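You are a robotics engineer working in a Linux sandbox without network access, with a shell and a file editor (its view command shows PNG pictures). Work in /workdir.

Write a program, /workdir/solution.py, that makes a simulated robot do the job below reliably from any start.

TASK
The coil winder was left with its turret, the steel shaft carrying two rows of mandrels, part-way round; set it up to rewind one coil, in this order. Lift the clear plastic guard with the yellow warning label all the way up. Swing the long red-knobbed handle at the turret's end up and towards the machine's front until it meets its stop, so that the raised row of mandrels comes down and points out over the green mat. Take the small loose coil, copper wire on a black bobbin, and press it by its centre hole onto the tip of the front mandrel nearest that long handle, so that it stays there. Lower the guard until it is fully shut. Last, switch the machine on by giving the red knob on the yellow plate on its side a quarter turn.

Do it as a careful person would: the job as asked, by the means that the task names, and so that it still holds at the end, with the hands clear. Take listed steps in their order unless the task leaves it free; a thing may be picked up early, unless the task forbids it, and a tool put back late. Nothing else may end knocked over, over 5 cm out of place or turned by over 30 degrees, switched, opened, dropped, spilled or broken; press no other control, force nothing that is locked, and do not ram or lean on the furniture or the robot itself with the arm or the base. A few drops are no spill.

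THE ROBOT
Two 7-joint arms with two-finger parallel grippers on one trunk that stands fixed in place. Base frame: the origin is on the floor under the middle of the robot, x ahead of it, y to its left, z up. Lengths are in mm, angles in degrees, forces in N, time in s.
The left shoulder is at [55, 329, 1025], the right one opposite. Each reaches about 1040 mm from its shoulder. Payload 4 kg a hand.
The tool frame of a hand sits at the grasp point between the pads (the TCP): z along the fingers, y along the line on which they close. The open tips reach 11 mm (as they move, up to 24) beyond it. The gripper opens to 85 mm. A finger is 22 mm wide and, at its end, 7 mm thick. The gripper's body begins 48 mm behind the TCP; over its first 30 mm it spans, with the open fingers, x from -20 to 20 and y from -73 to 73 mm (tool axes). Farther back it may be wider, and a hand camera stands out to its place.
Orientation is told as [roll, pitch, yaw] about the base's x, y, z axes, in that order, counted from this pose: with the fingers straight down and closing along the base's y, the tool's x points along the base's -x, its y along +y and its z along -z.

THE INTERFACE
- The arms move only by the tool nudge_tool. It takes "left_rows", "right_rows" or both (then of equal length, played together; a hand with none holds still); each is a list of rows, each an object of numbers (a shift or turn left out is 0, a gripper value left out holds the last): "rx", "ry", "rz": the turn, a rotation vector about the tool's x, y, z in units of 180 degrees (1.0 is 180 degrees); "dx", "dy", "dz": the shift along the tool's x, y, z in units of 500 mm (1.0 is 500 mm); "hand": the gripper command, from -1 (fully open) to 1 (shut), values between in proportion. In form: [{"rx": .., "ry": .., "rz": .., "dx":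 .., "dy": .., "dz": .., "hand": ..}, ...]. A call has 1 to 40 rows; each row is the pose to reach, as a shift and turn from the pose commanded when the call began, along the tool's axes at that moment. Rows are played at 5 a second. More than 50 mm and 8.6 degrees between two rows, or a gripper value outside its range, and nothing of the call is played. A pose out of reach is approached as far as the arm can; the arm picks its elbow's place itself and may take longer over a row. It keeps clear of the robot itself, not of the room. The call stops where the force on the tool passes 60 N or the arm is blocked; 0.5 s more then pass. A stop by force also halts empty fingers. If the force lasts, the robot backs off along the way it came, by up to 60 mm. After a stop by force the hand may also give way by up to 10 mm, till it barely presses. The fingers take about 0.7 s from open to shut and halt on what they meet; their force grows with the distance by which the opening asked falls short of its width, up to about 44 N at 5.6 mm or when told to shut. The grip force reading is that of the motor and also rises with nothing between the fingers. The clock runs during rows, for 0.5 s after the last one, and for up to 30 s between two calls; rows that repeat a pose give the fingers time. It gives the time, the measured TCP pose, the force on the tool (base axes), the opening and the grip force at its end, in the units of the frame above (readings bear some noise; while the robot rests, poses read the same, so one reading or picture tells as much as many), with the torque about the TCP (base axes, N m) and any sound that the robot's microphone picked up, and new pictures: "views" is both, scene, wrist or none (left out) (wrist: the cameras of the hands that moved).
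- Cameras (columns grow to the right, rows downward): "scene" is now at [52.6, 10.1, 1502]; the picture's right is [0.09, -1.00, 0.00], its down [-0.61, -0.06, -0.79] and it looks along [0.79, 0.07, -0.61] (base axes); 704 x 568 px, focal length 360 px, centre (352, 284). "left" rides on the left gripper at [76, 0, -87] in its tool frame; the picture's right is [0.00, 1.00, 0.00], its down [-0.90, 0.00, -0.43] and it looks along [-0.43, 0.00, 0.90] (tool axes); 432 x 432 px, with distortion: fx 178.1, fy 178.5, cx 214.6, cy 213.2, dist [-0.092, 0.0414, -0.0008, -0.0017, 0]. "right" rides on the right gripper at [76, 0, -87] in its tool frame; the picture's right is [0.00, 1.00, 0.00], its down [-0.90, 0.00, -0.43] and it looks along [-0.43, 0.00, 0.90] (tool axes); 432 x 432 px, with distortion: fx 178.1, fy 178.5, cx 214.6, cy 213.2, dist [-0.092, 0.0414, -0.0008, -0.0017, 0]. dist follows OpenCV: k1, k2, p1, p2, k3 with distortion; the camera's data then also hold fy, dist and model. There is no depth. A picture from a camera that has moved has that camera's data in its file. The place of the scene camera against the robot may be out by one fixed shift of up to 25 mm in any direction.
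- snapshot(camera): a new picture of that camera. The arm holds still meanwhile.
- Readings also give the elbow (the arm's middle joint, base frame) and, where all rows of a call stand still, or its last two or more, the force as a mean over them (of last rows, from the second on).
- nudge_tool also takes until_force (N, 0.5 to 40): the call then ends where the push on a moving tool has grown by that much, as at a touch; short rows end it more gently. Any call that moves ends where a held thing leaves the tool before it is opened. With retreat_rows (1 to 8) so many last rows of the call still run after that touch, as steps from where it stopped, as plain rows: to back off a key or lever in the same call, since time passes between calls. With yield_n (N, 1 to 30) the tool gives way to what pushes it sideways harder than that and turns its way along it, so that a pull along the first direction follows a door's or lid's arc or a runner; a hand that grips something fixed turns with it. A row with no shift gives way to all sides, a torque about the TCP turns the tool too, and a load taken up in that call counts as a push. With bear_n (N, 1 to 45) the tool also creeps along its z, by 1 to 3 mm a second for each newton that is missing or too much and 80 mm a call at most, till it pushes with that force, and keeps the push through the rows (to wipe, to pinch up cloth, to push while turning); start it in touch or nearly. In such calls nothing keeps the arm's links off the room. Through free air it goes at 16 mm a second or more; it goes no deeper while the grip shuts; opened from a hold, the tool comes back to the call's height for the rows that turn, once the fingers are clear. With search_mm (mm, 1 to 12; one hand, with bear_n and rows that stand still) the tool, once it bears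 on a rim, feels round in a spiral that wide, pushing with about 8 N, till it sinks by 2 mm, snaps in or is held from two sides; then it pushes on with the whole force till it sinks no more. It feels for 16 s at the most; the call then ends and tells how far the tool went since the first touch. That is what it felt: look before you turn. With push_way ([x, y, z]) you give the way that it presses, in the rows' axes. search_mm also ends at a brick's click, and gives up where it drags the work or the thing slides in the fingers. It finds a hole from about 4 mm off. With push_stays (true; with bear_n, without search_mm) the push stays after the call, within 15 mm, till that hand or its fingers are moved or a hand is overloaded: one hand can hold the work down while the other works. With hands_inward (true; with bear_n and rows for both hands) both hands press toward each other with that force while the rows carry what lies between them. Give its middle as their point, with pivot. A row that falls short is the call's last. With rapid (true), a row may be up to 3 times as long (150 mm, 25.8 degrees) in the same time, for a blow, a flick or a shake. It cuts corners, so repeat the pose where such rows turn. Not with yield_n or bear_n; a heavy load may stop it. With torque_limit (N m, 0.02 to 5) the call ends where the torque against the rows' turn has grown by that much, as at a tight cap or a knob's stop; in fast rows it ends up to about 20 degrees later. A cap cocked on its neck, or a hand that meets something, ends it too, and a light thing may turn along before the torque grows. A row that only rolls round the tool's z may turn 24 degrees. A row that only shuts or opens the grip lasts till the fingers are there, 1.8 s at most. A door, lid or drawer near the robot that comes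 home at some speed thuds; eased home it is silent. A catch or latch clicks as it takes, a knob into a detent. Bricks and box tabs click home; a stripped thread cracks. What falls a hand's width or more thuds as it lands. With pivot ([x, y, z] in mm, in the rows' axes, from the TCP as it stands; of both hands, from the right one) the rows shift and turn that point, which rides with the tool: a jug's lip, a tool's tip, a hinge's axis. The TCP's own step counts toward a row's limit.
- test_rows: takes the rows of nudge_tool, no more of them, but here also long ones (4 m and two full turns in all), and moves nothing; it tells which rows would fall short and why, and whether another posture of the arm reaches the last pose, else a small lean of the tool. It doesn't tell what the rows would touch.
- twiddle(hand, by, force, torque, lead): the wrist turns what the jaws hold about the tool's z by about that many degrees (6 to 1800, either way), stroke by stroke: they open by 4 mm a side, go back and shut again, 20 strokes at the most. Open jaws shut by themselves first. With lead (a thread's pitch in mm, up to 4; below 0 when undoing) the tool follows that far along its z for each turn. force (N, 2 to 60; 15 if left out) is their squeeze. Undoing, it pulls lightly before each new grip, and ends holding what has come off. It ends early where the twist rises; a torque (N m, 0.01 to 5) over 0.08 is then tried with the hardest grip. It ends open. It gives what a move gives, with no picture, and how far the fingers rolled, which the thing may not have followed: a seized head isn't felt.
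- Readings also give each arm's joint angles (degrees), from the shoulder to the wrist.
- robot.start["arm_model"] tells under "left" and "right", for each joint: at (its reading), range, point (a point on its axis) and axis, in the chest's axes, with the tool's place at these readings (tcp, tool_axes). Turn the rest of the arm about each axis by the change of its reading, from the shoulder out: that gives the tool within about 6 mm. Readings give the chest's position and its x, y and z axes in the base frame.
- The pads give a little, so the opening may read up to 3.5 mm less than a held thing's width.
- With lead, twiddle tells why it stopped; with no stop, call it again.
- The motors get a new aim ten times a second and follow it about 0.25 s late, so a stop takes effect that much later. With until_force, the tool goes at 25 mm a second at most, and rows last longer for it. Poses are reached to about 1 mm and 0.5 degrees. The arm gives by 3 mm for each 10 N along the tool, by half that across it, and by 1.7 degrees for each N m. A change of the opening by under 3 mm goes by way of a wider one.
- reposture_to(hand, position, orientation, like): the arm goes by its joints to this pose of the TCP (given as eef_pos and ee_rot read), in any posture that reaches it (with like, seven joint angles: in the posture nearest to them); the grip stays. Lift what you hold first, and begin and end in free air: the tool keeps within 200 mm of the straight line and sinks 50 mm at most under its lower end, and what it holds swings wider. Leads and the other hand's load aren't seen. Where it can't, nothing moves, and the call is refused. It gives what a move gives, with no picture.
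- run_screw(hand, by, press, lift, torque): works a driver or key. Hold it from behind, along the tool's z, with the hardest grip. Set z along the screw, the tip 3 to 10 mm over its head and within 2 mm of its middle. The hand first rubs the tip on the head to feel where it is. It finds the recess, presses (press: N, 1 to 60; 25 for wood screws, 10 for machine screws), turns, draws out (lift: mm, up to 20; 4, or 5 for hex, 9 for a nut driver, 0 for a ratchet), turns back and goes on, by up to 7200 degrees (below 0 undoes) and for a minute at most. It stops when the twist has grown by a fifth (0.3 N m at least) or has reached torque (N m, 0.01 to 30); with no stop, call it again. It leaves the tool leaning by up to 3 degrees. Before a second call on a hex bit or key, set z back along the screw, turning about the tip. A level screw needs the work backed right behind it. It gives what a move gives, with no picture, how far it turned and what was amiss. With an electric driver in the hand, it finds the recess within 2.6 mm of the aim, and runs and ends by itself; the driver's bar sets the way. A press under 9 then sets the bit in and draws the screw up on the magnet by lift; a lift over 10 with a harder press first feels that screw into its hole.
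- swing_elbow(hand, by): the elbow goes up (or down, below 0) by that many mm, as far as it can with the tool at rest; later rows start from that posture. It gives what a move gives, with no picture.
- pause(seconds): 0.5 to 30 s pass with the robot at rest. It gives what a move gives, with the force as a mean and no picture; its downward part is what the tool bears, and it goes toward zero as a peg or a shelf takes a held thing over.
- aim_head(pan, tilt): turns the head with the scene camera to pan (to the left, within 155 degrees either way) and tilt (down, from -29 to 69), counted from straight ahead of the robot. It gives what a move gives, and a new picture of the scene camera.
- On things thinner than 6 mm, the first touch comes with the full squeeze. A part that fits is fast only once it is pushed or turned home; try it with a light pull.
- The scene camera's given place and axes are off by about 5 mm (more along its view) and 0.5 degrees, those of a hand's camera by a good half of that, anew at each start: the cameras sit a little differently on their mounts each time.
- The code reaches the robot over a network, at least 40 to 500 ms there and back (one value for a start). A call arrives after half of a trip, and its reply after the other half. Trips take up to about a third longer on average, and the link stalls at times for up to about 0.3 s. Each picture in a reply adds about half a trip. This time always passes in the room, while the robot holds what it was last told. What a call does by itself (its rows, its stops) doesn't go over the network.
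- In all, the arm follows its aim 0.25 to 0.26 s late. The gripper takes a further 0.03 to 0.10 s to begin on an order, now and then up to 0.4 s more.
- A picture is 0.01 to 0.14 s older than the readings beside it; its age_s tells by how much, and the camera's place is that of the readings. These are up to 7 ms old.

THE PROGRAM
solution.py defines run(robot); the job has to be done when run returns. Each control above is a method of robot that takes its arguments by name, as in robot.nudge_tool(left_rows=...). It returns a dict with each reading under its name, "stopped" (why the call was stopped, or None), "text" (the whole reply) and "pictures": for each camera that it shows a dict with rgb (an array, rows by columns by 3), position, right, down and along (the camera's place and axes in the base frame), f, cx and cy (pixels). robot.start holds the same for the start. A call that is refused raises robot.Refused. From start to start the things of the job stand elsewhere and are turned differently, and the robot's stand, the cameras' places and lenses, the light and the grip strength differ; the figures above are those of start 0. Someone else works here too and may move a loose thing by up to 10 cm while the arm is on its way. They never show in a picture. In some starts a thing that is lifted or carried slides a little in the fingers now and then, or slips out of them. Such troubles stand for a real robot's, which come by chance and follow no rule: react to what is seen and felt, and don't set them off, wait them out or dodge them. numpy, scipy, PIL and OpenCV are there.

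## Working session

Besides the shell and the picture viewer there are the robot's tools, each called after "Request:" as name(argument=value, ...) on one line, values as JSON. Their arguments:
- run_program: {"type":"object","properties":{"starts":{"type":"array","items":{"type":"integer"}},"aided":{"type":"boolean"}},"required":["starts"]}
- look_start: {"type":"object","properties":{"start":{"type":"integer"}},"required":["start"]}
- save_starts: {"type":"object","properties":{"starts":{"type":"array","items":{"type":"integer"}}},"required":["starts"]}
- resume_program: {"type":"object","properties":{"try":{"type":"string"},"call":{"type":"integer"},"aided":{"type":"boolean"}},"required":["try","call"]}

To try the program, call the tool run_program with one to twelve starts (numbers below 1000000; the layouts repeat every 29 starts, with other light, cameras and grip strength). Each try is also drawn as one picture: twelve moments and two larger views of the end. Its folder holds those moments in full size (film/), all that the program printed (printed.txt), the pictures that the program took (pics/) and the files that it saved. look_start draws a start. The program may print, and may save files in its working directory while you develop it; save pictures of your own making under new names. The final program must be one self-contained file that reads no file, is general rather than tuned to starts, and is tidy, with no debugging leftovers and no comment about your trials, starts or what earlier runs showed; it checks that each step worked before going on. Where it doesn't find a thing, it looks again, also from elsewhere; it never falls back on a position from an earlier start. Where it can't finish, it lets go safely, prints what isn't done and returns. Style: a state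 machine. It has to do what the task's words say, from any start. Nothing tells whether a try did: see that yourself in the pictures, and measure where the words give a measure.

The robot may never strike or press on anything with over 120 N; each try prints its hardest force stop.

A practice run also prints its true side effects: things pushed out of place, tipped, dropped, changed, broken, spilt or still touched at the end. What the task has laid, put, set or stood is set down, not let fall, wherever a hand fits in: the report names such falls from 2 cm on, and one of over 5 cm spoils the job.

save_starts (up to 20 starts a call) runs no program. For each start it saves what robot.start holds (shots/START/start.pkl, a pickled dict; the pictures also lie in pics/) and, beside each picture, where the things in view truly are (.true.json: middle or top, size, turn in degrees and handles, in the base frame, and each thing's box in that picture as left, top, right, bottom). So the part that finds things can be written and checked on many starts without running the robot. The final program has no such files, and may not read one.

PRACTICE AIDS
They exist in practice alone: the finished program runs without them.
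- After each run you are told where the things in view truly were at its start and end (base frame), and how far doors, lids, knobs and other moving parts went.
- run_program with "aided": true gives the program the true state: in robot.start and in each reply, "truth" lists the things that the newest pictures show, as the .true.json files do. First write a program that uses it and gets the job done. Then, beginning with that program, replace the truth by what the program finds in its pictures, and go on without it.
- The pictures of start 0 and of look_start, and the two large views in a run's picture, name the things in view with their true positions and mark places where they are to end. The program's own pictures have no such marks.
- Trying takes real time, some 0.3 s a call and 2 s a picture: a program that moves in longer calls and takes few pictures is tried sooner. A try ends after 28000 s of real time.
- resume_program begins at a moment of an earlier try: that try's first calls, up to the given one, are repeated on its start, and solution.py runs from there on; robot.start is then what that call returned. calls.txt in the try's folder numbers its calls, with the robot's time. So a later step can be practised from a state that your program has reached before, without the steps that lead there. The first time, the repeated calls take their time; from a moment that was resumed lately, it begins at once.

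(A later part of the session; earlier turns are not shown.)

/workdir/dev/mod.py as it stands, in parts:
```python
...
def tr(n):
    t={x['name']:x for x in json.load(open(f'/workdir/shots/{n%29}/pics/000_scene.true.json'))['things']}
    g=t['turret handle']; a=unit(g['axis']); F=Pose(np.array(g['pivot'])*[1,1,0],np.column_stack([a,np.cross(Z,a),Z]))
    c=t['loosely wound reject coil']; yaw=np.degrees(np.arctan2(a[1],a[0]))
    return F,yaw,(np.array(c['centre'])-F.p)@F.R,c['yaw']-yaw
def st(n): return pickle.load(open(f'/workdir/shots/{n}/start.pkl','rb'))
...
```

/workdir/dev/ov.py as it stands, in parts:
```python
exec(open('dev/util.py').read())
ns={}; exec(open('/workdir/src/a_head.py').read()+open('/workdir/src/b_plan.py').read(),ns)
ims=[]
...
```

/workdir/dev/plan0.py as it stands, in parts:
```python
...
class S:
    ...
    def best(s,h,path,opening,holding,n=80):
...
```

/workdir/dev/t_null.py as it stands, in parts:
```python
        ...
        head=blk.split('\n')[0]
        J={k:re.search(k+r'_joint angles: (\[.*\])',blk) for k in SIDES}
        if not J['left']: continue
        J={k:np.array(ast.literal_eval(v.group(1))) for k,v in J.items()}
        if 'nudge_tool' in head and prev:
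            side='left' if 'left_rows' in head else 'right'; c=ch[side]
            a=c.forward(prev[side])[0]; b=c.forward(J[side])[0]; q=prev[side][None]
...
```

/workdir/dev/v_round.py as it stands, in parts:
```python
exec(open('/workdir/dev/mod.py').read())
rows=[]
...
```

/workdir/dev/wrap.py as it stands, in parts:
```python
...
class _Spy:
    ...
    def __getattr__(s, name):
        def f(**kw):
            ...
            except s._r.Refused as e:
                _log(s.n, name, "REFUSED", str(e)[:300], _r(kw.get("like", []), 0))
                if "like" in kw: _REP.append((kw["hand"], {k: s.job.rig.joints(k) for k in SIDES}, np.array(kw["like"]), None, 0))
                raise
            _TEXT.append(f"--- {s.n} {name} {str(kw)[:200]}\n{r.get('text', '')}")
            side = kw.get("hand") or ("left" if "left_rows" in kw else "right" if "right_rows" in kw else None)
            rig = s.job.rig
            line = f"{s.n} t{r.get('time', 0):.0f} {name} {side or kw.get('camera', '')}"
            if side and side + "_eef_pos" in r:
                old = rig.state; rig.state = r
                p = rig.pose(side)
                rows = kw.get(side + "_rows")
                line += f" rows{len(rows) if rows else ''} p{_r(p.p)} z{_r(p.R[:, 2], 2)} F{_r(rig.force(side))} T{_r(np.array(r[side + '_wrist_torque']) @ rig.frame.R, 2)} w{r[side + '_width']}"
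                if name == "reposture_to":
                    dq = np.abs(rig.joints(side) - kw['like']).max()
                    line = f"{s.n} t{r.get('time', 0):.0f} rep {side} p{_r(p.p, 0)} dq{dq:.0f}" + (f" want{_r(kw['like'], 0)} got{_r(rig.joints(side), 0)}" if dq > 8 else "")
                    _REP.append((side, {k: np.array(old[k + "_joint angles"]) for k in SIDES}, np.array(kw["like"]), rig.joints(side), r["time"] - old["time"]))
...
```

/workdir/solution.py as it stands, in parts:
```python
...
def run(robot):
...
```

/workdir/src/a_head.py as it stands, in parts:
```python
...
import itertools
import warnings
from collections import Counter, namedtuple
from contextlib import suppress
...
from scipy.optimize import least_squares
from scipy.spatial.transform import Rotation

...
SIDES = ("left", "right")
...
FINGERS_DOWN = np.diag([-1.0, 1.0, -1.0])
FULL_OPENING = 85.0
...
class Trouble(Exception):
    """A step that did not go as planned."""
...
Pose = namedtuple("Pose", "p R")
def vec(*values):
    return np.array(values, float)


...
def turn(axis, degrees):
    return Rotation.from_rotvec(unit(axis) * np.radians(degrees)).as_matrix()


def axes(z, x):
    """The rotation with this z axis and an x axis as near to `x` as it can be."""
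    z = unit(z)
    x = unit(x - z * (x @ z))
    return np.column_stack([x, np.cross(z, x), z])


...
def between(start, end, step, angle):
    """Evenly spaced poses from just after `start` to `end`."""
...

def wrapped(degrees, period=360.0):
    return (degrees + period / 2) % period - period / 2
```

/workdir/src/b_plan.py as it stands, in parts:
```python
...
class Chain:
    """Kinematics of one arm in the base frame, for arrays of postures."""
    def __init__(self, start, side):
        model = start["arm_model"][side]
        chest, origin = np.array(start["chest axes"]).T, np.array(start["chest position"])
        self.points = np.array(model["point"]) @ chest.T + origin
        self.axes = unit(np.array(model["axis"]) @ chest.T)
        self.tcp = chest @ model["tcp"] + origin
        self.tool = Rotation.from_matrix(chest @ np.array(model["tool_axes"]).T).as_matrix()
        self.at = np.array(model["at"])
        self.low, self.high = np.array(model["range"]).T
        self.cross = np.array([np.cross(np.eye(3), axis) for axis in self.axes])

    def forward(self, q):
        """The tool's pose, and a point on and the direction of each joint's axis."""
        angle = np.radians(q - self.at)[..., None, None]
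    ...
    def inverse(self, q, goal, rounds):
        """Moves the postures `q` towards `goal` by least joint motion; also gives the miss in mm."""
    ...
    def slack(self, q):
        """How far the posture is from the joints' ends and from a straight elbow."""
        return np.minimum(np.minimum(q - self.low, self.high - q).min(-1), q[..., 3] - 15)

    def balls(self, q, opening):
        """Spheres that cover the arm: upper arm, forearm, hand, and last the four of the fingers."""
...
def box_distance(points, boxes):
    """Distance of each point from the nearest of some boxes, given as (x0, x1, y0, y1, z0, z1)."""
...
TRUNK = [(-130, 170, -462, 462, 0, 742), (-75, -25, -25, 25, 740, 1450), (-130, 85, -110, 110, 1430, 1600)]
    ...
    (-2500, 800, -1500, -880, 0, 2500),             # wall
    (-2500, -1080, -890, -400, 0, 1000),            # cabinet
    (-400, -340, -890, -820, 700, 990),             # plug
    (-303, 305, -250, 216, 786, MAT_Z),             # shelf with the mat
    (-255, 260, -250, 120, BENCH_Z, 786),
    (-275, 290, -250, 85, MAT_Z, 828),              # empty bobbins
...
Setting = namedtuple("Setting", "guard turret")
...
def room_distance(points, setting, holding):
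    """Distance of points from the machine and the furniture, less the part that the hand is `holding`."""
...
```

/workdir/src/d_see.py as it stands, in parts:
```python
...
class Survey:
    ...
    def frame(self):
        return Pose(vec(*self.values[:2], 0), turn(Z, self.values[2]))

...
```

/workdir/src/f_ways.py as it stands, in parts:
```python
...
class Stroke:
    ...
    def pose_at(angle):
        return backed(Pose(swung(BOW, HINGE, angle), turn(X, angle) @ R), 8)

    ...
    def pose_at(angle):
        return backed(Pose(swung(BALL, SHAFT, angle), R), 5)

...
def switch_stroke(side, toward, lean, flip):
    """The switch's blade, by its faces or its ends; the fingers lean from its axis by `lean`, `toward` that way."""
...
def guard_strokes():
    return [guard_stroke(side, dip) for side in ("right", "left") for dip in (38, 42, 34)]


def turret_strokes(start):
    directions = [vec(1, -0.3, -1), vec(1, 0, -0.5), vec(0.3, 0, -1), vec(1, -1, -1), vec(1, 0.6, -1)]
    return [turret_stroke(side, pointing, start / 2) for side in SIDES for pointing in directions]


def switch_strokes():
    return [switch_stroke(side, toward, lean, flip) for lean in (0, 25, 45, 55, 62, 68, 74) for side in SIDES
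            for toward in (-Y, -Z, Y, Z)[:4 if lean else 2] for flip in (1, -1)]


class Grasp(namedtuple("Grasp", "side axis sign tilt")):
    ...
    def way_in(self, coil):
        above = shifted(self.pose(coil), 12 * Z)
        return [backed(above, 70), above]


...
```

```bash
cd /workdir && cp -r src dev/src_v1 && python3 - <<'E'
import re
s=open('src/b_plan.py').read()
s=s.replace("""    (-2500, -1080, -890, -400, 0, 1000),            # cabinet
""","""    (-2500, -1080, -890, -400, 0, 1000),            # cabinet
    (-2500, 800, 620, 2500, 0, 830),                # crate of spare bobbins
    (-2500, 0, -890, 620, 0, 600),                  # parcels on the floor
""")
open('src/b_plan.py','w').write(s)
s=open('src/a_head.py').read()
s=s.replace("import warnings\n","").replace("from scipy.spatial.transform import Rotation","from scipy.spatial.distance import cdist\nfrom scipy.spatial.transform import Rotation")
open('src/a_head.py','w').write(s)
E
cat > src/c_rig.py <<'E'


Move = namedtuple("Move", "side way_in work way_out opening holding settings", defaults=(FULL_OPENING, None, None))
"""A stretch of work for one hand: three lists of poses, its opening, what it holds, the settings it works through."""


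class Planner:
    """Tries out motions on a model of the robot and the room.

    An arm is steered by its tool alone and moves its joints as little as it can, so the posture in which it
    arrives depends on the path. Its `ease` is how many mm it has to spare from the room, from the robot's
    body and, scaled to match, from its joints' ends.
    """

    MARGIN = 32.0
    STRIDE = (30.0, 6.0, 7.0)
    """The most that the tool may move and turn, and a joint may turn, in one row of a route."""

    def __init__(self, start):
        self.state = start
        self.chains = {side: Chain(start, side) for side in SIDES}
        self.frame = Pose(np.zeros(3), np.eye(3))
        self.setting = Setting(guard=0.0, turret=0.0)
        self.random = np.random.default_rng(1)

    def to_base(self, pose):
        return Pose(pose.p @ self.frame.R.T + self.frame.p, self.frame.R @ pose.R)

    def to_machine(self, pose):
        return Pose((pose.p - self.frame.p) @ self.frame.R, self.frame.R.T @ pose.R)

    def joints(self, side):
        return np.array(self.state[side + "_joint angles"], float)

    def opening(self, side):
        return self.state[side + "_width"]

    def gaps(self, side, q, setting, opening, holding=None):
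        """For each posture, the hand's gap to the room and the arm's ease."""
        chain = self.chains[side]
        centres, radii = chain.balls(q, opening)
        room = room_distance((centres - self.frame.p) @ self.frame.R, setting, holding) - radii
        room[..., -4:] += 10 if holding else 0
        upper_arm = np.linalg.norm(centres[..., 13:, None, :] - centres[..., None, :6:2, :], axis=-1) - radii[:6:2]
        body = [box_distance(centres, TRUNK + [self.chains[other(side)].post]) - radii,
                box_distance(centres[..., 8:, :], [chain.post]) - radii[8:], upper_arm.min(-1) - radii[13:]]
        ease = np.minimum(room[..., :11].min(-1), np.concatenate(body, -1).min(-1) - 15)
        return room[..., 11:].min(-1), np.minimum(ease, 3 * chain.slack(q))

    def stages(self, move):
        """Closely spaced poses all along a move, each with the machine's setting at that moment."""
        settings = move.settings or [self.setting] * len(move.work)
        settings = settings[:1] * len(move.way_in) + settings + settings[-1:] * len(move.way_out)
        poses = move.way_in + move.work + move.way_out
        yield poses[0], settings[0]
        for start, end, setting in zip(poses, poses[1:], settings[1:]):
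            yield from ((pose, setting) for pose in between(start, end, 30, 12))

    def rehearse(self, move, q, hopeless=-np.inf):
        """The least gap of the hand and the least ease of the arm when a move is played from these postures."""
        gap, ease = np.full((2, len(q)), np.inf)
        for pose, setting in self.stages(move):
            before, (q, miss) = q, self.chains[move.side].inverse(q, self.to_base(pose), 3)
            hand, arm = self.gaps(move.side, q, setting, move.opening, move.holding)
            gap = np.minimum(gap, hand)
            ease = np.minimum.reduce([ease, arm, 100 - 2.5 * np.abs(q - before).max(-1), 100 - 60 * np.sqrt(miss)])
            if not np.any(np.minimum(gap, ease) > hopeless):
                break
        return gap, ease

    def rate(self, move):
        """A move's merit, which is how many mm it leaves to spare, the ease to aim at, and postures to begin in."""
        chain, first = self.chains[move.side], self.to_base(next(self.stages(move))[0])
        seeds = np.vstack([self.joints(move.side), 0.8 * self.random.uniform(chain.low, chain.high, (150, 7))])
        q, miss = chain.inverse(seeds, first, 22)
        q = q[miss < 0.5]
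        gap, ease = self.rehearse(move, q, hopeless=0)
        wanted = min(ease.max(initial=0) - 4, self.MARGIN)
        return np.minimum(gap, ease - 8).max(initial=0), wanted, q[ease > wanted]

    def sketch(self, side, goals, bends):
        """Paths of the tool while the joints go to each of the goals on a bent line, and their lengths in rows."""
        chain, start = self.chains[side], self.joints(side)

        def postures(along):
            waves = np.sin(np.pi * along[..., None] * np.arange(1, bends.shape[1] + 1))
            return start + along[..., None] * (goals - start)[:, None] + waves @ bends

        along = np.linspace(0, 1, 25)
        q = postures(np.tile(along, (len(goals), 1)))
        tool = chain.forward(q)[0]
        turns = np.degrees(np.linalg.norm(np.diff(tool.R, axis=1), axis=(-2, -1))) / np.sqrt(2)
        steps = np.stack([np.linalg.norm(np.diff(tool.p, axis=1), axis=-1), turns, np.abs(np.diff(q, axis=1)).max(-1)], -1)
        runs = np.insert(np.cumsum((steps / self.STRIDE).max(-1) + 1e-6, 1), 0, 0, axis=1)
        even = np.linspace(0, 1, int(np.clip(np.median(runs[:, -1]), 2, 70)) + 2)[1:]
        tool = chain.forward(postures(np.array([np.interp(even * run[-1], run, along) for run in runs])))[0]
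        return tool, runs[:, -1]

    def lack(self, move, wanted, paths, lengths):
        """How many mm of room are lacking at each pose of each path, and lastly in the move that follows it."""
        side, chain = move.side, self.chains[move.side]
        postures, misses = [np.tile(self.joints(side), (len(lengths), 1))], []
        for p, R in zip(paths.p.swapaxes(0, 1), paths.R.swapaxes(0, 1)):
            q, miss = chain.inverse(postures[-1], Pose(p, R), 2)
            postures.append(q)
            misses.append(miss)
        q = np.stack(postures, 1)
        gaps = np.array(self.gaps(side, q, self.setting, self.opening(side)))
        centres, radii = chain.balls(q, self.opening(side))
        far, far_radii = self.chains[other(side)].balls(self.joints(other(side)), FULL_OPENING)
        apart = (cdist(centres.reshape(-1, 3), far) - far_radii).min(-1).reshape(centres.shape[:-1]) - radii
        gaps[1] = np.minimum(gaps[1], apart.min(-1) - 15)
        gone = np.linspace(0, lengths, q.shape[1]).T
        need = np.minimum(gaps[..., :1] + 4 * gone, gaps[..., -1:] + 4 * gone[:, ::-1]) - 3
        lack = (np.minimum(need, self.MARGIN) - gaps).max(0)[:, 1:]
        strain = np.abs(np.diff(q, axis=1)).max(-1) - 1.5 * self.STRIDE[2] * np.maximum(gone[:, 1:2], 1)
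        lack = np.maximum.reduce([lack, strain, np.minimum(np.array(misses).T - 3, 60)])
        return np.clip(np.column_stack([lack, wanted - self.rehearse(move, q[:, -1])[1]]), 0, 150)

    def route(self, move, wanted, goals):
        """A path to a move's first pose that leaves the arm in a good posture, found by breeding paths; or None."""
        count, random = 100, self.random
        goals = goals[np.argsort(np.abs(goals - self.joints(move.side)).sum(-1))]

        def jitter(least, most):
            size = np.exp(random.uniform(np.log(least), np.log(most), (count, 1, 1)))
            return size * random.normal(size=(count, 3, 7)) / [[1], [1.5], [2.5]]

        def newcomers():
            return goals[(random.random(count) ** 2 * len(goals)).astype(int)], jitter(4, 40)

        aims, bends = newcomers()
        aims[:30], bends[:30] = goals[np.arange(30) % len(goals)], bends[:30] * (np.arange(30) >= len(goals))[:, None, None]
        for _ in range(30):
            paths, lengths = self.sketch(move.side, aims, bends)
            lack = self.lack(move, wanted, paths, lengths)
            order = np.argsort(lack[:, :-1].mean(1) * lengths + 3 * lack[:, -1] + lengths)
            for k in order[:10][lack[order[:10]].max(1) < 1]:
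                path, length = self.sketch(move.side, aims[[k]], bends[[k]])
                if self.lack(move, wanted, path, length).max() < 4:
                    return [self.to_machine(Pose(p, R)) for p, R in zip(path.p[0], path.R[0])]
            parents = np.concatenate([order[:10], random.choice(order[:10], count - 10)])
            aims, bends = aims[parents], bends[parents] + jitter(2, 25) * (np.arange(count) >= 10)[:, None, None]
            aims[-20:], bends[-20:] = (values[:20] for values in newcomers())
        return None


class Rig(Planner):
    """The robot as seen from the machine's frame, with motions that keep clear of the room."""

    def __init__(self, robot):
        super().__init__(robot.start)
        self.robot, self.parked = robot, set()

    def call(self, control, **arguments):
        self.state = getattr(self.robot, control)(**arguments)
        return self.state["stopped"]

    def pose(self, side):
        R = Rotation.from_euler("xyz", self.state[side + "_ee_rot"], degrees=True).as_matrix() @ FINGERS_DOWN
        return self.to_machine(Pose(np.array(self.state[side + "_eef_pos"]), R))

    def force(self, side):
        return np.array(self.state[side + "_force"]) @ self.frame.R

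    def spheres(self):
        """The middles and radii of spheres that cover both arms."""
        centres, radii = zip(*(self.chains[side].balls(self.joints(side), self.opening(side)) for side in SIDES))
        return (np.vstack(centres) - self.frame.p) @ self.frame.R, np.concatenate(radii)

    def follow(self, side, poses, step=20.0, angle=5.0, rest=2, start=None, **options):
        """Moves the tool through poses on straight lines; tells why it was stopped, if it was.

        `start` is the pose that was last commanded, where a load keeps the tool away from it.
        """
        path = [start or self.pose(side)]
        for pose in poses:
            path += between(path[-1], pose, step, angle)
        path += path[-1:] * rest
        self.parked.discard(side)
        for first in range(0, len(path) - 1, 40):
            now, rows = path[first], []
            for pose in path[first + 1:first + 41]:
                shift = (pose.p - now.p) @ now.R / 500
                twist = Rotation.from_matrix(now.R.T @ pose.R).as_rotvec() / np.pi
                rows.append(dict(zip(("dx", "dy", "dz", "rx", "ry", "rz"), [*shift.tolist(), *twist.tolist()])))
            if self.call("nudge_tool", **{side + "_rows": rows}, **options):
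                break
        return self.state["stopped"]

    def glide(self, side, poses, **options):
        """Like `follow`, where nothing should be met and the last pose has to be reached."""
        stopped = self.follow(side, poses, **options)
        if stopped:
            raise Trouble(f"the hand was stopped: {stopped}")
        if np.linalg.norm(self.pose(side).p - poses[-1].p) > 8:
            raise Trouble("the hand fell short")

    def grip(self, side, opening):
        """Sets the fingers and tells the opening that they reach."""
        if abs(self.opening(side) - opening) > 2:
            self.call("nudge_tool", **{side + "_rows": [{"hand": 1 - 2 * opening / FULL_OPENING}] * 2})
        return self.opening(side)

    def travel(self, move, wanted, goals):
        """Takes the arm through free air to where a move begins; tells whether it found a way there."""
        for _ in range(5):
            path = self.route(move, wanted, goals)
            while path:
                self.glide(move.side, path[:18], step=45, angle=8, rest=1)
                path = path[18:] or path[-1:]
                ahead = self.to_base(Pose(*(np.array([part]) for part in zip(*path))))
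                if self.lack(move, wanted, ahead, np.array([len(path)])).max() > min(12, wanted / 2):
                    break
                if np.linalg.norm(self.pose(move.side).p - path[0].p) < 8 and len(path) == 1:
                    return True
            if not path:
                break
        return False

    def begin(self, ways, as_move, enough, parking=False):
        """Takes a hand to where the first of the ways begins that has `enough` to spare, or else the best.

        Gives the way that was chosen.
        """
        def ranked():
            tight = []
            for way in ways:
                move = as_move(way)
                merit, *plan = self.rate(move)
                if merit >= enough:
                    yield way, move, plan
                elif merit >= 0.4 * enough:
                    tight.append((merit, (way, move, plan)))
            yield from (option for _, option in sorted(tight, key=lambda pair: -pair[0]))

        for way, move, plan in itertools.islice(ranked(), 4):
            if not parking:
                self.park(other(move.side))
            self.grip(move.side, move.opening)
            if self.travel(move, *plan):
                return way
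        raise Trouble("the arms find no room for it")

    def place_hand(self, sides, poses, enough, parking=False):
        """Takes a hand to the first of the poses at which there is room, and tells which hand it is."""
        moves = [Move(side, [], [pose], [], self.opening(side)) for side in sides for pose in poses]
        return self.begin(moves, lambda move: move, enough, parking).side

    def park(self, side):
        """Folds an idle arm out to its own side."""
        if side not in self.parked:
            shoulder, sign = self.chains[side].points[1], 1 if side == "left" else -1
            outs = [turn(Z, sign * bearing) @ X for bearing in (80, 100, 60, 120, 45)]
            poses = [self.to_machine(Pose(shoulder + 320 * out + 170 * Z, axes(-Z, -out))) for out in outs]
            self.place_hand([side], poses, enough=25, parking=True)
            self.parked.add(side)
E
python3 - <<'E'
s=open('/workdir/src/a_head.py').read()
s=s.replace('''def wrapped(''','''def other(side):
    return SIDES[1 - SIDES.index(side)]


def wrapped(''')
open('/workdir/src/a_head.py','w').write(s)
s=open('/workdir/src/b_plan.py').read()
s=s.replace('''        self.cross = np.array([np.cross(np.eye(3), axis) for axis in self.axes])
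''','''        self.cross = np.array([np.cross(np.eye(3), axis) for axis in self.axes])
        x, y, _ = self.points[0]
        self.post = (x - 42, x + 42, y - 42, y + 42, 740, 1060)
''')
open('/workdir/src/b_plan.py','w').write(s)
E
cat > dev/t_plan.py <<'E'
exec(open('/workdir/dev/mod.py').read())
import sys
class Fake:
    Refused=KeyError
    def __init__(s,n):
        s.start=st(n); s.state=dict(s.start); s.ch={k:Chain(s.start,k) for k in SIDES}; s.rows=0; s.calls=0; s.least=np.array([999.,999.]); s.rig=None
        for k in SIDES: s.set(k,np.array(s.state[k+'_joint angles'],float))
    def set(s,side,q):
        t=s.ch[side].forward(q)[0]; s.state=dict(s.state); s.state[side+'_joint angles']=q; s.state[side+'_eef_pos']=t.p
        s.state[side+'_ee_rot']=Rotation.from_matrix(t.R@FINGERS_DOWN).as_euler('xyz',degrees=True); s.state['stopped']=None
    def nudge_tool(s,**k):
        side='left' if 'left_rows' in k else 'right'; rows=k[side+'_rows']; c=s.ch[side]; q=np.array(s.state[side+'_joint angles'])[None]; t0=c.forward(q[0])[0]; last=t0; Q=[]
        s.calls+=1; assert len(rows)<=40
        for r in rows:
            if 'hand' in r: s.state=dict(s.state); s.state[side+'_width']=(1-r['hand'])*42.5; continue
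            s.rows+=1
            p=Pose(t0.p+t0.R@vec(r['dx'],r['dy'],r['dz'])*500,t0.R@Rotation.from_rotvec(vec(r['rx'],r['ry'],r['rz'])*np.pi).as_matrix())
            assert len(between(last,p,50,8.6))==1
            for w in between(last,p,10,2): q=c.inverse(q,w,2)[0]; Q.append(q[0])
            last=p
        if Q: s.least=np.minimum(s.least,np.array(s.rig.gaps(side,np.array(Q),s.rig.setting,s.state[side+'_width'])).min(1))
        s.set(side,q[0]); return s.state
def rig(n):
    r=Fake(n); g=r.rig=Rig(r); g.frame=tr(n)[0]; g.setting=Setting(0,80); g.gen=0; g.routes=0
    lack=g.lack; route=g.route
    def l(m,w,p,L):
        g.gen+=len(L)>1; return lack(m,w,p,L)
    def ro(*a):
        g.routes+=1; return route(*a)
    g.lack=l; g.route=ro
    return g
def timed(g,f):
    r=g.robot; r.rows=r.calls=g.gen=g.routes=0; r.least=np.array([999.,999.]); t=time.time(); o=f()
    return o,f'[rows {r.rows} routes {g.routes} gen {g.gen} least {r.least.round()} {time.time()-t:.0f}s]'
def play(g,mv):
    q=g.joints(mv.side)[None]; gap,ease=g.rehearse(mv,q); q0=q[0]
    for p,s in g.stages(mv): q=g.chains[mv.side].inverse(q,g.to_base(p),3)[0]
    g.robot.set(mv.side,q[0]); g.state=g.robot.state; g.setting=s; g.parked.discard(mv.side)
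    return f'gap {gap[0]:.0f} ease {ease[0]:.0f} q {q0.round()} park '+timed(g,lambda:g.park(mv.side))[1]
def part(g,name,S,a,b):
    sa=lambda x:g.setting._replace(**{name:x}) if name!='switch' else g.setting
    try:
        w,txt=timed(g,lambda:g.begin(S,lambda w:w.move(a,b,sa),ROOM[name])); mv=w.move(a,b,sa)
        print(name,w.side,S.index(w),txt,play(g,mv),flush=True)
    except Trouble as e: print(name,'!!!',e,flush=True); g.setting=sa(b)
if __name__=='__main__':
  for n in (map(int,sys.argv[1:]) if sys.argv[1:] else [0,1,2,11,5,15,10,13]):
    g=rig(n); print('--',n,timed(g,lambda:g.park('right'))[1],timed(g,lambda:g.park('left'))[1],g.joints('left').round(),g.joints('right').round())
    for a in (('guard',guard_strokes(),0,100),('turret',turret_strokes(80),80,0),('guard',guard_strokes(),100,0),('switch',switch_strokes(),0,90)): part(g,*a)
E
export OMP_NUM_THREADS=1 OPENBLAS_NUM_THREADS=1; (timeout 500 python3 dev/t_plan.py 0 1 2 10 > /tmp/a.txt 2>&1 &  timeout 500 python3 dev/t_plan.py 11 5 15 13 > /tmp/b.txt 2>&1; wait); cat /tmp/a.txt /tmp/b.txt
```

```text
-- 0 [rows 45 routes 1 gen 3 least [51. 32.] 1s] [rows 62 routes 1 gen 2 least [195.  32.] 1s] [-146.   23. -100.   77. -156. -106.  -28.] [ 29. -23.  74.  79.  23. 106. 150.]
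guard right 0 [rows 66 routes 1 gen 1 least [74. 36.] 1s] gap 7 ease 47 q [   1.   14.  -42.   91. -123.  -48.  -68.] park [rows 45 routes 1 gen 6 least [41. 32.] 2s]
turret left 0 [rows 36 routes 1 gen 1 least [44. 34.] 1s] gap 87 ease 76 q [ 13.  32. -77. 115. -94. -71. -18.] park [rows 43 routes 1 gen 2 least [40. 32.] 1s]
guard right 0 [rows 36 routes 1 gen 1 least [42. 35.] 1s] gap 7 ease 54 q [ -79.   70. -107.  111. -157.   -2.  -56.] park [rows 43 routes 1 gen 2 least [79. 37.] 1s]
switch left 8 [rows 75 routes 1 gen 2 least [32. 34.] 2s] gap 30 ease 34 q [ 80.  60.  12. 100. 127.  69. -80.] park [rows 68 routes 1 gen 10 least [41. 32.] 5s]
-- 1 [rows 75 routes 1 gen 2 least [75. 28.] 1s] [rows 53 routes 1 gen 3 least [323.  31.] 1s] [  7. -24.  73.  79.  24. 107. 152.] [  -6.   23.  111.   79.  -22.  108. -149.]
guard right 0 [rows 74 routes 1 gen 2 least [34. 30.] 2s] gap 7 ease 31 q [ 24.  16.  -9.  85.  44.  41. 124.] park [rows 25 routes 1 gen 1 least [54. 37.] 0s]
turret left 0 [rows 47 routes 1 gen 1 least [33. 33.] 1s] gap 87 ease 69 q [  33.   18.  -32.  112. -106.  -42.   -7.] park [rows 52 routes 1 gen 1 least [44. 23.] 0s]
guard right 0 [rows 26 routes 1 gen 1 least [51. 44.] 1s] gap 7 ease 51 q [ -73.   70. -103.  103.   -6.    4.  155.] park [rows 65 routes 1 gen 1 least [62. 41.] 1s]
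/workdir/dev/t_plan.py:44: UserWarning: Gimbal lock detected. Setting third angle to zero since it is not possible to uniquely determine all angles.
  print(name,w.side,S.index(w),txt,play(g,mv),flush=True)
switch left 0 [rows 60 routes 1 gen 2 least [34. 25.] 1s] gap 27 ease 26 q [ 89.  74.  32.  63.  75.  61. -43.] park [rows 75 routes 1 gen 9 least [38. 32.] 5s]
-- 2 [rows 45 routes 1 gen 3 least [50. 32.] 1s] [rows 62 routes 1 gen 2 least [174.  32.] 1s] [-146.   23. -100.   77. -156. -106.  -28.] [ 29. -23.  74.  79.  23. 106. 150.]
guard right 0 [rows 47 routes 1 gen 1 least [74. 33.] 1s] gap 7 ease 35 q [ 18.  16. -30.  86.  57.  51. 110.] park [rows 57 routes 1 gen 7 least [43. 34.] 3s]
turret left 0 [rows 35 routes 1 gen 1 least [43. 35.] 1s] gap 87 ease 69 q [  0.  30. -86. 122. -94. -69. -18.] park [rows 59 routes 1 gen 2 least [38. 29.] 1s]
guard right 0 [rows 27 routes 1 gen 1 least [37. 32.] 1s] gap 7 ease 32 q [ -75.   66. -105.  115.    2.   -7.  142.] park [rows 47 routes 1 gen 1 least [47. 34.] 1s]
switch left 8 [rows 93 routes 1 gen 3 least [41. 32.] 3s] gap 30 ease 50 q [ 76.  58.   7. 109. 132.  76. -84.] park [rows 75 routes 1 gen 4 least [31. 32.] 2s]
-- 10 [rows 60 routes 2 gen 12 least [18.  0.] 3s] [rows 60 routes 1 gen 1 least [200.  35.] 0s] [-146.   21.  -96.   76.   22.  105.  155.] [  -3.   15.  102.   79.  -15.  104. -158.]
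guard !!! the hand fell short
turret left 0 [rows 101 routes 2 gen 5 least [48.  1.] 2s] gap 87 ease 46 q [  48.   23.  -25.  102.   57.   17. -143.] park [rows 75 routes 1 gen 2 least [44. 36.] 1s]
guard right 0 [rows 23 routes 1 gen 2 least [31. 37.] 1s] gap 7 ease 42 q [ 16. -74.  56. 131. -14.  17. 148.] park [rows 70 routes 1 gen 2 least [51. 33.] 1s]
switch !!! the arms find no room for it
-- 11 [rows 35 routes 1 gen 3 least [57. 37.] 1s] [rows 62 routes 1 gen 2 least [201.  32.] 1s] [-146.   23. -100.   77. -156. -106.  -28.] [ 26. -20.  76.  79.  20. 105. 155.]
guard right 0 [rows 40 routes 1 gen 1 least [61. 39.] 1s] gap 7 ease 39 q [ 33.  19.  -4.  80.  44.  44. 121.] park [rows 27 routes 1 gen 1 least [53. 38.] 0s]
turret left 0 [rows 36 routes 1 gen 1 least [46. 33.] 1s] gap 87 ease 81 q [ -2.  29. -78. 118. -93. -60. -12.] park [rows 49 routes 1 gen 1 least [32. 37.] 0s]
guard right 0 [rows 28 routes 1 gen 1 least [51. 39.] 1s] gap 7 ease 39 q [ -68.   68. -102.  107.   -5.   -5.  152.] park [rows 67 routes 1 gen 1 least [31. 39.] 1s]
/workdir/dev/t_plan.py:44: UserWarning: Gimbal lock detected. Setting third angle to zero since it is not possible to uniquely determine all angles.
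  print(name,w.side,S.index(w),txt,play(g,mv),flush=True)
switch left 0 [rows 100 routes 1 gen 2 least [31. 40.] 1s] gap 27 ease 62 q [ 63.  69. -20.  75. 116.  93. -49.] park [rows 69 routes 1 gen 4 least [40. 40.] 2s]
-- 5 [rows 36 routes 1 gen 2 least [34. 37.] 1s] [rows 49 routes 1 gen 3 least [231.  -7.] 1s] [  0. -16.  79.  79.  16. 103. 162.] [-146.   20.  -95.   76.   21.  105.  157.]
guard right 0 [rows 36 routes 1 gen 1 least [32. 38.] 1s] gap 7 ease 76 q [  9.  29. -61.  79.  76.  70. 101.] park [rows 75 routes 1 gen 16 least [34. 32.] 7s]
turret left 0 [rows 41 routes 1 gen 1 least [39. 41.] 1s] gap 87 ease 48 q [  32.    2.  -25.  129. -109.  -30.   -6.] park [rows 47 routes 1 gen 1 least [42. 38.] 0s]
guard right 0 [rows 57 routes 1 gen 5 least [36. 33.] 2s] gap 7 ease 42 q [-147.  -30. -104.  118.   54. -100.   22.] park [rows 75 routes 1 gen 6 least [34. 33.] 2s]
switch left 0 [rows 75 routes 1 gen 4 least [39. 39.] 2s] gap 27 ease 47 q [ 63.  65. -24.  90. 115. 101. -57.] park [rows 75 routes 1 gen 3 least [29. 30.] 1s]
-- 15 [rows 36 routes 1 gen 2 least [34. 37.] 1s] [rows 75 routes 1 gen 3 least [269.  -7.] 1s] [  5. -22.  75.  79.  22. 106. 154.] [-146.   20.  -95.   76.   21.  105.  157.]
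guard right 0 [rows 36 routes 1 gen 1 least [32. 38.] 1s] gap 7 ease 30 q [  7.  38. -68.  72.  84.  74. 105.] park [rows 90 routes 1 gen 11 least [34. 37.] 4s]
turret left 0 [rows 44 routes 1 gen 1 least [33. 37.] 1s] gap 87 ease 58 q [  53.    5.    5.  126. -110.  -23.    1.] park [rows 47 routes 1 gen 1 least [44. 36.] 0s]
guard right 0 [rows 56 routes 1 gen 5 least [34. 32.] 3s] gap 7 ease 34 q [-163.  -25. -130.  110.   56.  -86.   28.] park [rows 75 routes 2 gen 56 least [56. 34.] 26s]
switch left 0 [rows 75 routes 1 gen 2 least [44. 38.] 1s] gap 27 ease 49 q [ 55.  68. -29.  87. 123. 101. -53.] park [rows 66 routes 1 gen 3 least [33. 35.] 1s]
-- 13 [rows 67 routes 1 gen 29 least [19. 32.] 6s] [rows 75 routes 1 gen 5 least [97. 16.] 2s] [  -1.   15.  106.   80.  -15.  104. -156.] [  -6.   20.  109.   79.  -20.  106. -150.]
guard right 0 [rows 64 routes 1 gen 2 least [62. 34.] 2s] gap 7 ease 46 q [ 65.  50. 160. 122. 123. -73.  53.] park [rows 27 routes 1 gen 4 least [45. 32.] 1s]
turret left 0 [rows 75 routes 1 gen 2 least [32. 40.] 1s] gap 87 ease 52 q [  53.   32.  -38.   93. -108.  -33.   20.] park [rows 63 routes 1 gen 1 least [35. 36.] 1s]
guard right 0 [rows 18 routes 1 gen 1 least [48. 37.] 1s] gap 7 ease 38 q [  9. -30. 112. 116. 112. -83.  27.] park [rows 73 routes 1 gen 2 least [63. 36.] 1s]
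switch !!! the arms find no room for it
```

```bash
cd /workdir && cat > /tmp/t.py <<'E'
import sys; sys.argv=['x']; __name__='m'
exec(open('/workdir/dev/t_plan.py').read())
np.set_printoptions(precision=2)
g=rig(0); c=g.chains['right']
def sv(c,q):
    tool,P,D=c.forward(np.array(q,float)[None]); J=np.concatenate([np.cross(D,tool.p[:,None]-P)/300,D],-1)[0]
    s=np.linalg.svd(J)[1]; return s[-1].round(3),np.prod(s).round(2)
for q in ([29,-23,74,79,23,106,150],[1,14,-42,91,-123,-48,-68],[-47,84,-110,82,79,12,86],[-72,79,-111,104,77,10,76],[-79,70,-107,111,-157,-2,-56],[-62,1,-42,84,20,101,155],[-62,1,-90,84,20,101,155],[-62,10,-90,84,20,101,155],[0,60,0,90,90,0,0],[0,60,0,90,90,10,0],[0,60,0,90,90,20,0],[0,60,0,20,0,60,0],[0,60,0,40,0,60,0],[0,60,0,140,0,60,0],[46,7,-18,123,-110,-36,-8],[27,4,-12,118,-129,-21,28]): print(q,sv(c,q))
print(c.points,c.axes,c.at,c.tcp)
def terms(g,side,q):
    chain=g.chains[side]; centres,radii=chain.balls(q,85)
    room=room_distance((centres-g.frame.p)@g.frame.R,g.setting,None)-radii
    up=np.linalg.norm(centres[13:,None,:]-centres[None,:6:2,:],axis=-1)-radii[:6:2]
    a=box_distance(centres,TRUNK+[g.chains[other(side)].post])-radii; b=box_distance(centres[8:],[chain.post])-radii[8:]
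    print('room',room[:11].min().round(),room[:11].argmin(),room[11:].min().round(),'trunk',a.min().round(),a.argmin(),'post',b.min().round(),'up',(up.min(-1)-radii[13:]).min().round(),'slack',chain.slack(q).round())
terms(g,'right',vec(29,-23,74,79,23,106,150)); terms(g,'left',vec(-146,23,-100,77,-156,-106,-28)); terms(g,'left',g.joints('left'));terms(g,'right',g.joints('right'))
for n in (10,13):
  g=rig(n); g.setting=Setting(0,0)
  for k,w in enumerate(switch_strokes()):
    mv=w.move(0,90,lambda x:g.setting); m,wa,q=g.rate(mv)
    if m>0:
        gap,e=g.rehearse(mv,q); print(n,k,w.side,w.pose_at(0).R[:,2],w.pose_at(0).R[:,0],'merit',m.round(),gap.max().round(),e.max().round(),q[e.argmax()].round())
E
python3 /tmp/t.py
```

```text
[29, -23, 74, 79, 23, 106, 150] (np.float64(0.258), np.float64(1.25))
[1, 14, -42, 91, -123, -48, -68] (np.float64(0.284), np.float64(1.57))
[-47, 84, -110, 82, 79, 12, 86] (np.float64(0.106), np.float64(1.18))
[-72, 79, -111, 104, 77, 10, 76] (np.float64(0.108), np.float64(0.96))
[-79, 70, -107, 111, -157, -2, -56] (np.float64(0.344), np.float64(2.23))
[-62, 1, -42, 84, 20, 101, 155] (np.float64(0.33), np.float64(1.54))
[-62, 1, -90, 84, 20, 101, 155] (np.float64(0.018), np.float64(0.08))
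[-62, 10, -90, 84, 20, 101, 155] (np.float64(0.125), np.float64(0.59))
[0, 60, 0, 90, 90, 0, 0] (np.float64(0.001), np.float64(0.01))
[0, 60, 0, 90, 90, 10, 0] (np.float64(0.058), np.float64(0.65))
[0, 60, 0, 90, 90, 20, 0] (np.float64(0.115), np.float64(1.28))
[0, 60, 0, 20, 0, 60, 0] (np.float64(0.116), np.float64(1.42))
[0, 60, 0, 40, 0, 60, 0] (np.float64(0.212), np.float64(2.78))
[0, 60, 0, 140, 0, 60, 0] (np.float64(0.547), np.float64(1.21))
[46, 7, -18, 123, -110, -36, -8] (np.float64(0.198), np.float64(0.9))
[27, 4, -12, 118, -129, -21, 28] (np.float64(0.121), np.float64(0.62))
[[  59.8 -330.   896.5]
 [  65.  -328.7 1024.9]
 [  95.3 -421.8 1211.2]
 [ 116.  -511.9 1400.3]
 [ 285.6 -393.6 1426.8]
 [ 373.5 -335.7 1438.8]
 [ 373.6 -335.5 1271.3]] [[ 0.    0.    1.  ]
 [-0.97 -0.25  0.  ]
 [-0.11  0.45 -0.89]
 [-0.53  0.72  0.44]
 [-0.83 -0.55 -0.11]
 [-0.55  0.84 -0.  ]
 [-0.   -0.    1.  ]] [104.27 -27.67  70.13  92.86  26.1   96.47 146.67] [ 373.7 -335.5 1129.3]
room 180.0 1 136.0 trunk 221.0 0 post 284.0 up 154.0 slack 11.0
room 320.0 0 351.0 trunk 221.0 0 post 281.0 up 154.0 slack 11.0
room 317.0 0 288.0 trunk 55.0 6 post 235.0 up 171.0 slack 16.0
room 187.0 0 184.0 trunk 221.0 0 post 235.0 up 158.0 slack 20.0
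10 82 right [ 0.37  0.   -0.93] [-0.93  0.   -0.37] merit 8.0 8.0 17.0 [-125.  -41.  -34.  138.  138.  -67.   63.]
13 66 right [ 0.47  0.   -0.88] [-0.88  0.   -0.47] merit 2.0 21.0 10.0 [-154.  -30.  -32.  140.  133.  -68.   99.]
13 82 right [ 0.37  0.   -0.93] [-0.93  0.   -0.37] merit 8.0 8.0 25.0 [-148.  -28.  -38.  135.  138.  -64.   85.]
```

```bash
cd /workdir && python3 - <<'E'
s=open('src/c_rig.py').read()
old=s[s.index("        upper_arm = np.linalg.norm"):s.index("        ease = np.minimum(room")]
new='''        upper_arm = np.linalg.norm(centres[..., 13:, None, :] - centres[..., None, :6:2, :], axis=-1) - radii[:6:2]
        far, far_radii = neighbour.balls(self.joints(other(side)), FULL_OPENING)
        body = [box_distance(centres, TRUNK + [neighbour.post]) - radii,
                box_distance(centres[..., 8:, :], [chain.post]) - radii[8:], upper_arm.min(-1) - radii[13:],
                (cdist(centres.reshape(-1, 3), far) - far_radii).min(-1).reshape(room.shape) - radii]
'''
s=s.replace(old,new).replace('''        chain = self.chains[side]
        centres, radii = chain.balls(q, opening)''','''        chain, neighbour = self.chains[side], self.chains[other(side)]
        centres, radii = chain.balls(q, opening)''')
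old=s[s.index("        centres, radii = chain.balls(q, self.opening(side))"):s.index("        gone = np.linspace")]
s=s.replace(old,"")
s=s.replace('''                move = as_move(way)
                merit''','''                move = as_move(way)
                if not parking:
                    self.park(other(move.side))
                merit''').replace('''            if not parking:
                self.park(other(move.side))
            self.grip(move''','''            self.grip(move''')
s=s.replace('''(80, 100, 60, 120, 45)]
            poses = [self.to_machine(Pose(shoulder + 320 * out + 170 * Z, axes(-Z, -out))) for out in outs]
            self.place_hand([side], poses, enough=25, parking=True)''','''(85, 105, 125, 145, 65, 45)]
            poses = [self.to_machine(Pose(shoulder + 420 * out + 150 * Z, axes(0.6 * out - Z, -out))) for out in outs]
            self.place_hand([side], poses, enough=50, parking=True)''')
open('src/c_rig.py','w').write(s)
E
cat > /tmp/t.py <<'E'
import sys; sys.argv=['x']; __name__='m'
exec(open('/workdir/dev/t_plan.py').read())
np.set_printoptions(precision=2)
for n in (10,13):
  g=rig(n); print(timed(g,lambda:g.park('right')),timed(g,lambda:g.park('left')),g.joints('left').round(),g.joints('right').round(),g.pose('right').p,g.to_machine(Pose(g.chains['right'].points[1],np.eye(3))).p); g.setting=Setting(0,0)
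  for side in SIDES:
   for tn,toward in (('-Y',-Y),('-Z',-Z),('Y',Y),('Z',Z)):
    for flip in (1,-1):
     for lean in (0,15,25,35,45,55,62,68,74,80):
      w=switch_stroke(side,toward,lean,flip)
      mv=w.move(0,90,lambda x:g.setting); c=g.chains[side]
      q,miss=c.inverse(0.8*g.random.uniform(c.low,c.high,(300,7)),g.to_base(mv.way_in[0]),22); q=q[miss<.5]
      if not len(q): continue
      gap,e=g.rehearse(mv,q,-15)
      k=e.argmax()
      if min(gap[k],e[k])>-15: print(n,side,tn,flip,lean,'gap',gap[k].round(),'ease',e[k].round(),q[k].round())
E
python3 /tmp/t.py
```

```text
(None, '[rows 47 routes 1 gen 1 least [16. 72.] 1s]') (None, '[rows 21 routes 1 gen 1 least [314.  58.] 0s]') [-149.   43. -126.   96.   62.   91.  126.] [  9. -44.  50.  98.  61.  93. 125.] [-414.09 -693.53 1174.9 ] [-624.09 -329.79 1024.9 ]
10 left -Y -1 45 gap 13.0 ease -3.0 [  38.  124. -121.   92.  -12.  -34.   54.]
10 right -Y 1 62 gap -7.0 ease 2.0 [-124.  -64. -141.  124.   32.   69.  118.]
10 right -Z 1 62 gap 21.0 ease 1.0 [-146.   37. -148.  143.   48.   59.  109.]
10 right -Z 1 68 gap 8.0 ease 17.0 [-148.   33. -141.  138.   41.   58.  121.]
10 right -Z 1 74 gap -6.0 ease 33.0 [-126.  -36.  -42.  133.  142.  -67.   55.]
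10 right -Z -1 62 gap -12.0 ease 1.0 [-154.   35. -149.  143.   45.   54.  -65.]
(None, '[rows 55 routes 1 gen 3 least [13. 33.] 1s]') (None, '[rows 21 routes 1 gen 1 least [299.  15.] 0s]') [-142.  -10.  -44.   97.  -15.   60. -165.] [-21. -24.  56.  99.  35.  68. 148.] [-418.34 -591.56 1174.9 ] [-628.34 -227.83 1024.9 ]
13 right -Z 1 62 gap 21.0 ease 10.0 [-171.   46. -137.  140.   46.   54.  146.]
13 right -Z 1 68 gap 8.0 ease 25.0 [-149.  -28.  -38.  136.  -42.   65.  -94.]
13 right -Z 1 74 gap -6.0 ease 40.0 [-142.  -23.  -43.  131.  -33.   61. -110.]
13 right -Z -1 62 gap -12.0 ease 10.0 [-170.   46. -137.  140.   46.   55.  -35.]
```

```bash
cd /workdir && cat runs/*/texts.txt runs/*/printed.txt 2>/dev/null | grep -iE "short|reach|stopped" | sed -E 's/[0-9.]+/N/g' | cut -c1-260 | sort | uniq -c | sort -rn | head -20
```

```text
      5 stopped in row N (left hand): the force on the tool changed by as much as was asked; the commanded pose now lies on the row's line, as far along as the tool got
      5 stopped in row N (left hand): it sank and bears again, or is held from two sides; the commanded pose is now the measured one
      2 stopped in row N (left hand): the arm was blocked (hand on something outside); the commanded pose is now the measured one
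      2 [N] touch l p [-N  N  N] z [N, -N, -N] F [ N  N -N] T [N, -N, N] w N N q [-N, N, -N, N, N, -N, -N] stopped in row N (left hand): the force on the tool changed by as much as was asked; the commanded pose now lies on the row's line, as far along as the tool got 
      2 [N] pressed l p [-N  N  N] z [N, -N, -N] F [ N -N -N] T [N, -N, -N] w N N q [-N, N, -N, N, N, -N, -N] stopped in row N (left hand): it sank and bears again, or is held from two sides; the commanded pose is now the measured one ['the left tool went since the fi
      1 {'stopped': None, 'text': 'right hand would fall short: row N (row N: joint N at its end (N is at the shoulder); short by N mm and N degrees; no clear posture reaches the last pose from here)', 'right hand would fall short': 'row N (row N: joint N at its end (
      1 stopped in row N (right hand): the held thing left the tool; the commanded pose is now the measured one
      1 stopped (right hand): the arm was blocked (hand on something outside); the commanded pose is now the measured one
      1 stopped (left hand): the held thing left the tool; the commanded pose is now the measured one
      1 intable t N p [N, -N, N] r [N, N, -N] F [-N, N, -N] T [-N, N, N] w N N q [N, N, -N, N, N, N, -N] el [N, N, N] stop stopped (left hand): the force on the tool passed its limit at N N (the readings are from after the stop); the commanded pose is now the measured
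      1 [N] touch l p [-N  N  N] z [N, -N, N] F [-N  N -N] T [N, -N, -N] w N N q [-N, N, -N, N, N, -N, -N] stopped in row N (left hand): the force on the tool changed by as much as was asked; the commanded pose now lies on the row's line, as far along as the tool got 
      1 [N] touch l p [-N  N  N] z [N, -N, N] F [ N   N -N] T [N, N, -N] w N N q [-N, N, -N, N, N, -N, -N] stopped in row N (left hand): the force on the tool changed by as much as was asked; the commanded pose now lies on the row's line, as far along as the tool got 
      1 [N] touch l p [-N  N  N] z [N, -N, -N] F [N N N] T [N, -N, N] w N N q [-N, N, -N, N, N, -N, -N] stopped in row N (left hand): the force on the tool changed by as much as was asked; the commanded pose now lies on the row's line, as far along as the tool got ["s
      1 [N] touch l p [-N  N  N] z [N, -N, -N] F [N N N] T [-N, N, N] w N N q [-N, N, -N, N, N, -N, -N] stopped in row N (left hand): the force on the tool changed by as much as was asked; the commanded pose now lies on the row's line, as far along as the tool got ["s
      1 [N] touch l p [-N  N  N] z [N, -N, -N] F [-N  N  N] T [-N, N, N] w N N q [-N, N, -N, N, N, -N, -N] stopped in row N (left hand): the force on the tool changed by as much as was asked; the commanded pose now lies on the row's line, as far along as the tool got 
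      1 [N] touch l p [-N  N  N] z [N, -N, -N] F [-N   N   N] T [-N, -N, -N] w N N q [-N, N, -N, N, N, -N, -N] stopped in row N (left hand): the force on the tool changed by as much as was asked; the commanded pose now lies on the row's line, as far along as the tool 
      1 [N] touch l p [-N  N  N ] z [N, -N, -N] F [-N  N  N] T [N, N, N] w N N q [-N, N, -N, N, N, -N, -N] stopped in row N (left hand): the force on the tool changed by as much as was asked; the commanded pose now lies on the row's line, as far along as the tool got 
      1 [N] touch l p [-N  N   N] z [N, -N, -N] F [ N  N -N] T [N, -N, N] w N N q [-N, N, -N, N, N, -N, -N] stopped in row N (left hand): the force on the tool changed by as much as was asked; the commanded pose now lies on the row's line, as far along as the tool got
      1 [N] touch l p [-N   N  N] z [N, -N, -N] F [ N  N -N] T [N, N, N] w N N q [-N, N, -N, N, N, -N, -N] stopped in row N (left hand): the force on the tool changed by as much as was asked; the commanded pose now lies on the row's line, as far along as the tool got 
      1 [N] pressed l p [-N  N  N] z [N, -N, N] F [-N   N  -N] T [-N, N, -N] w N N q [-N, N, -N, N, N, -N, -N] stopped in row N (left hand): it sank and bears again, or is held from two sides; the commanded pose is now the measured one ['the left tool went since the f
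```

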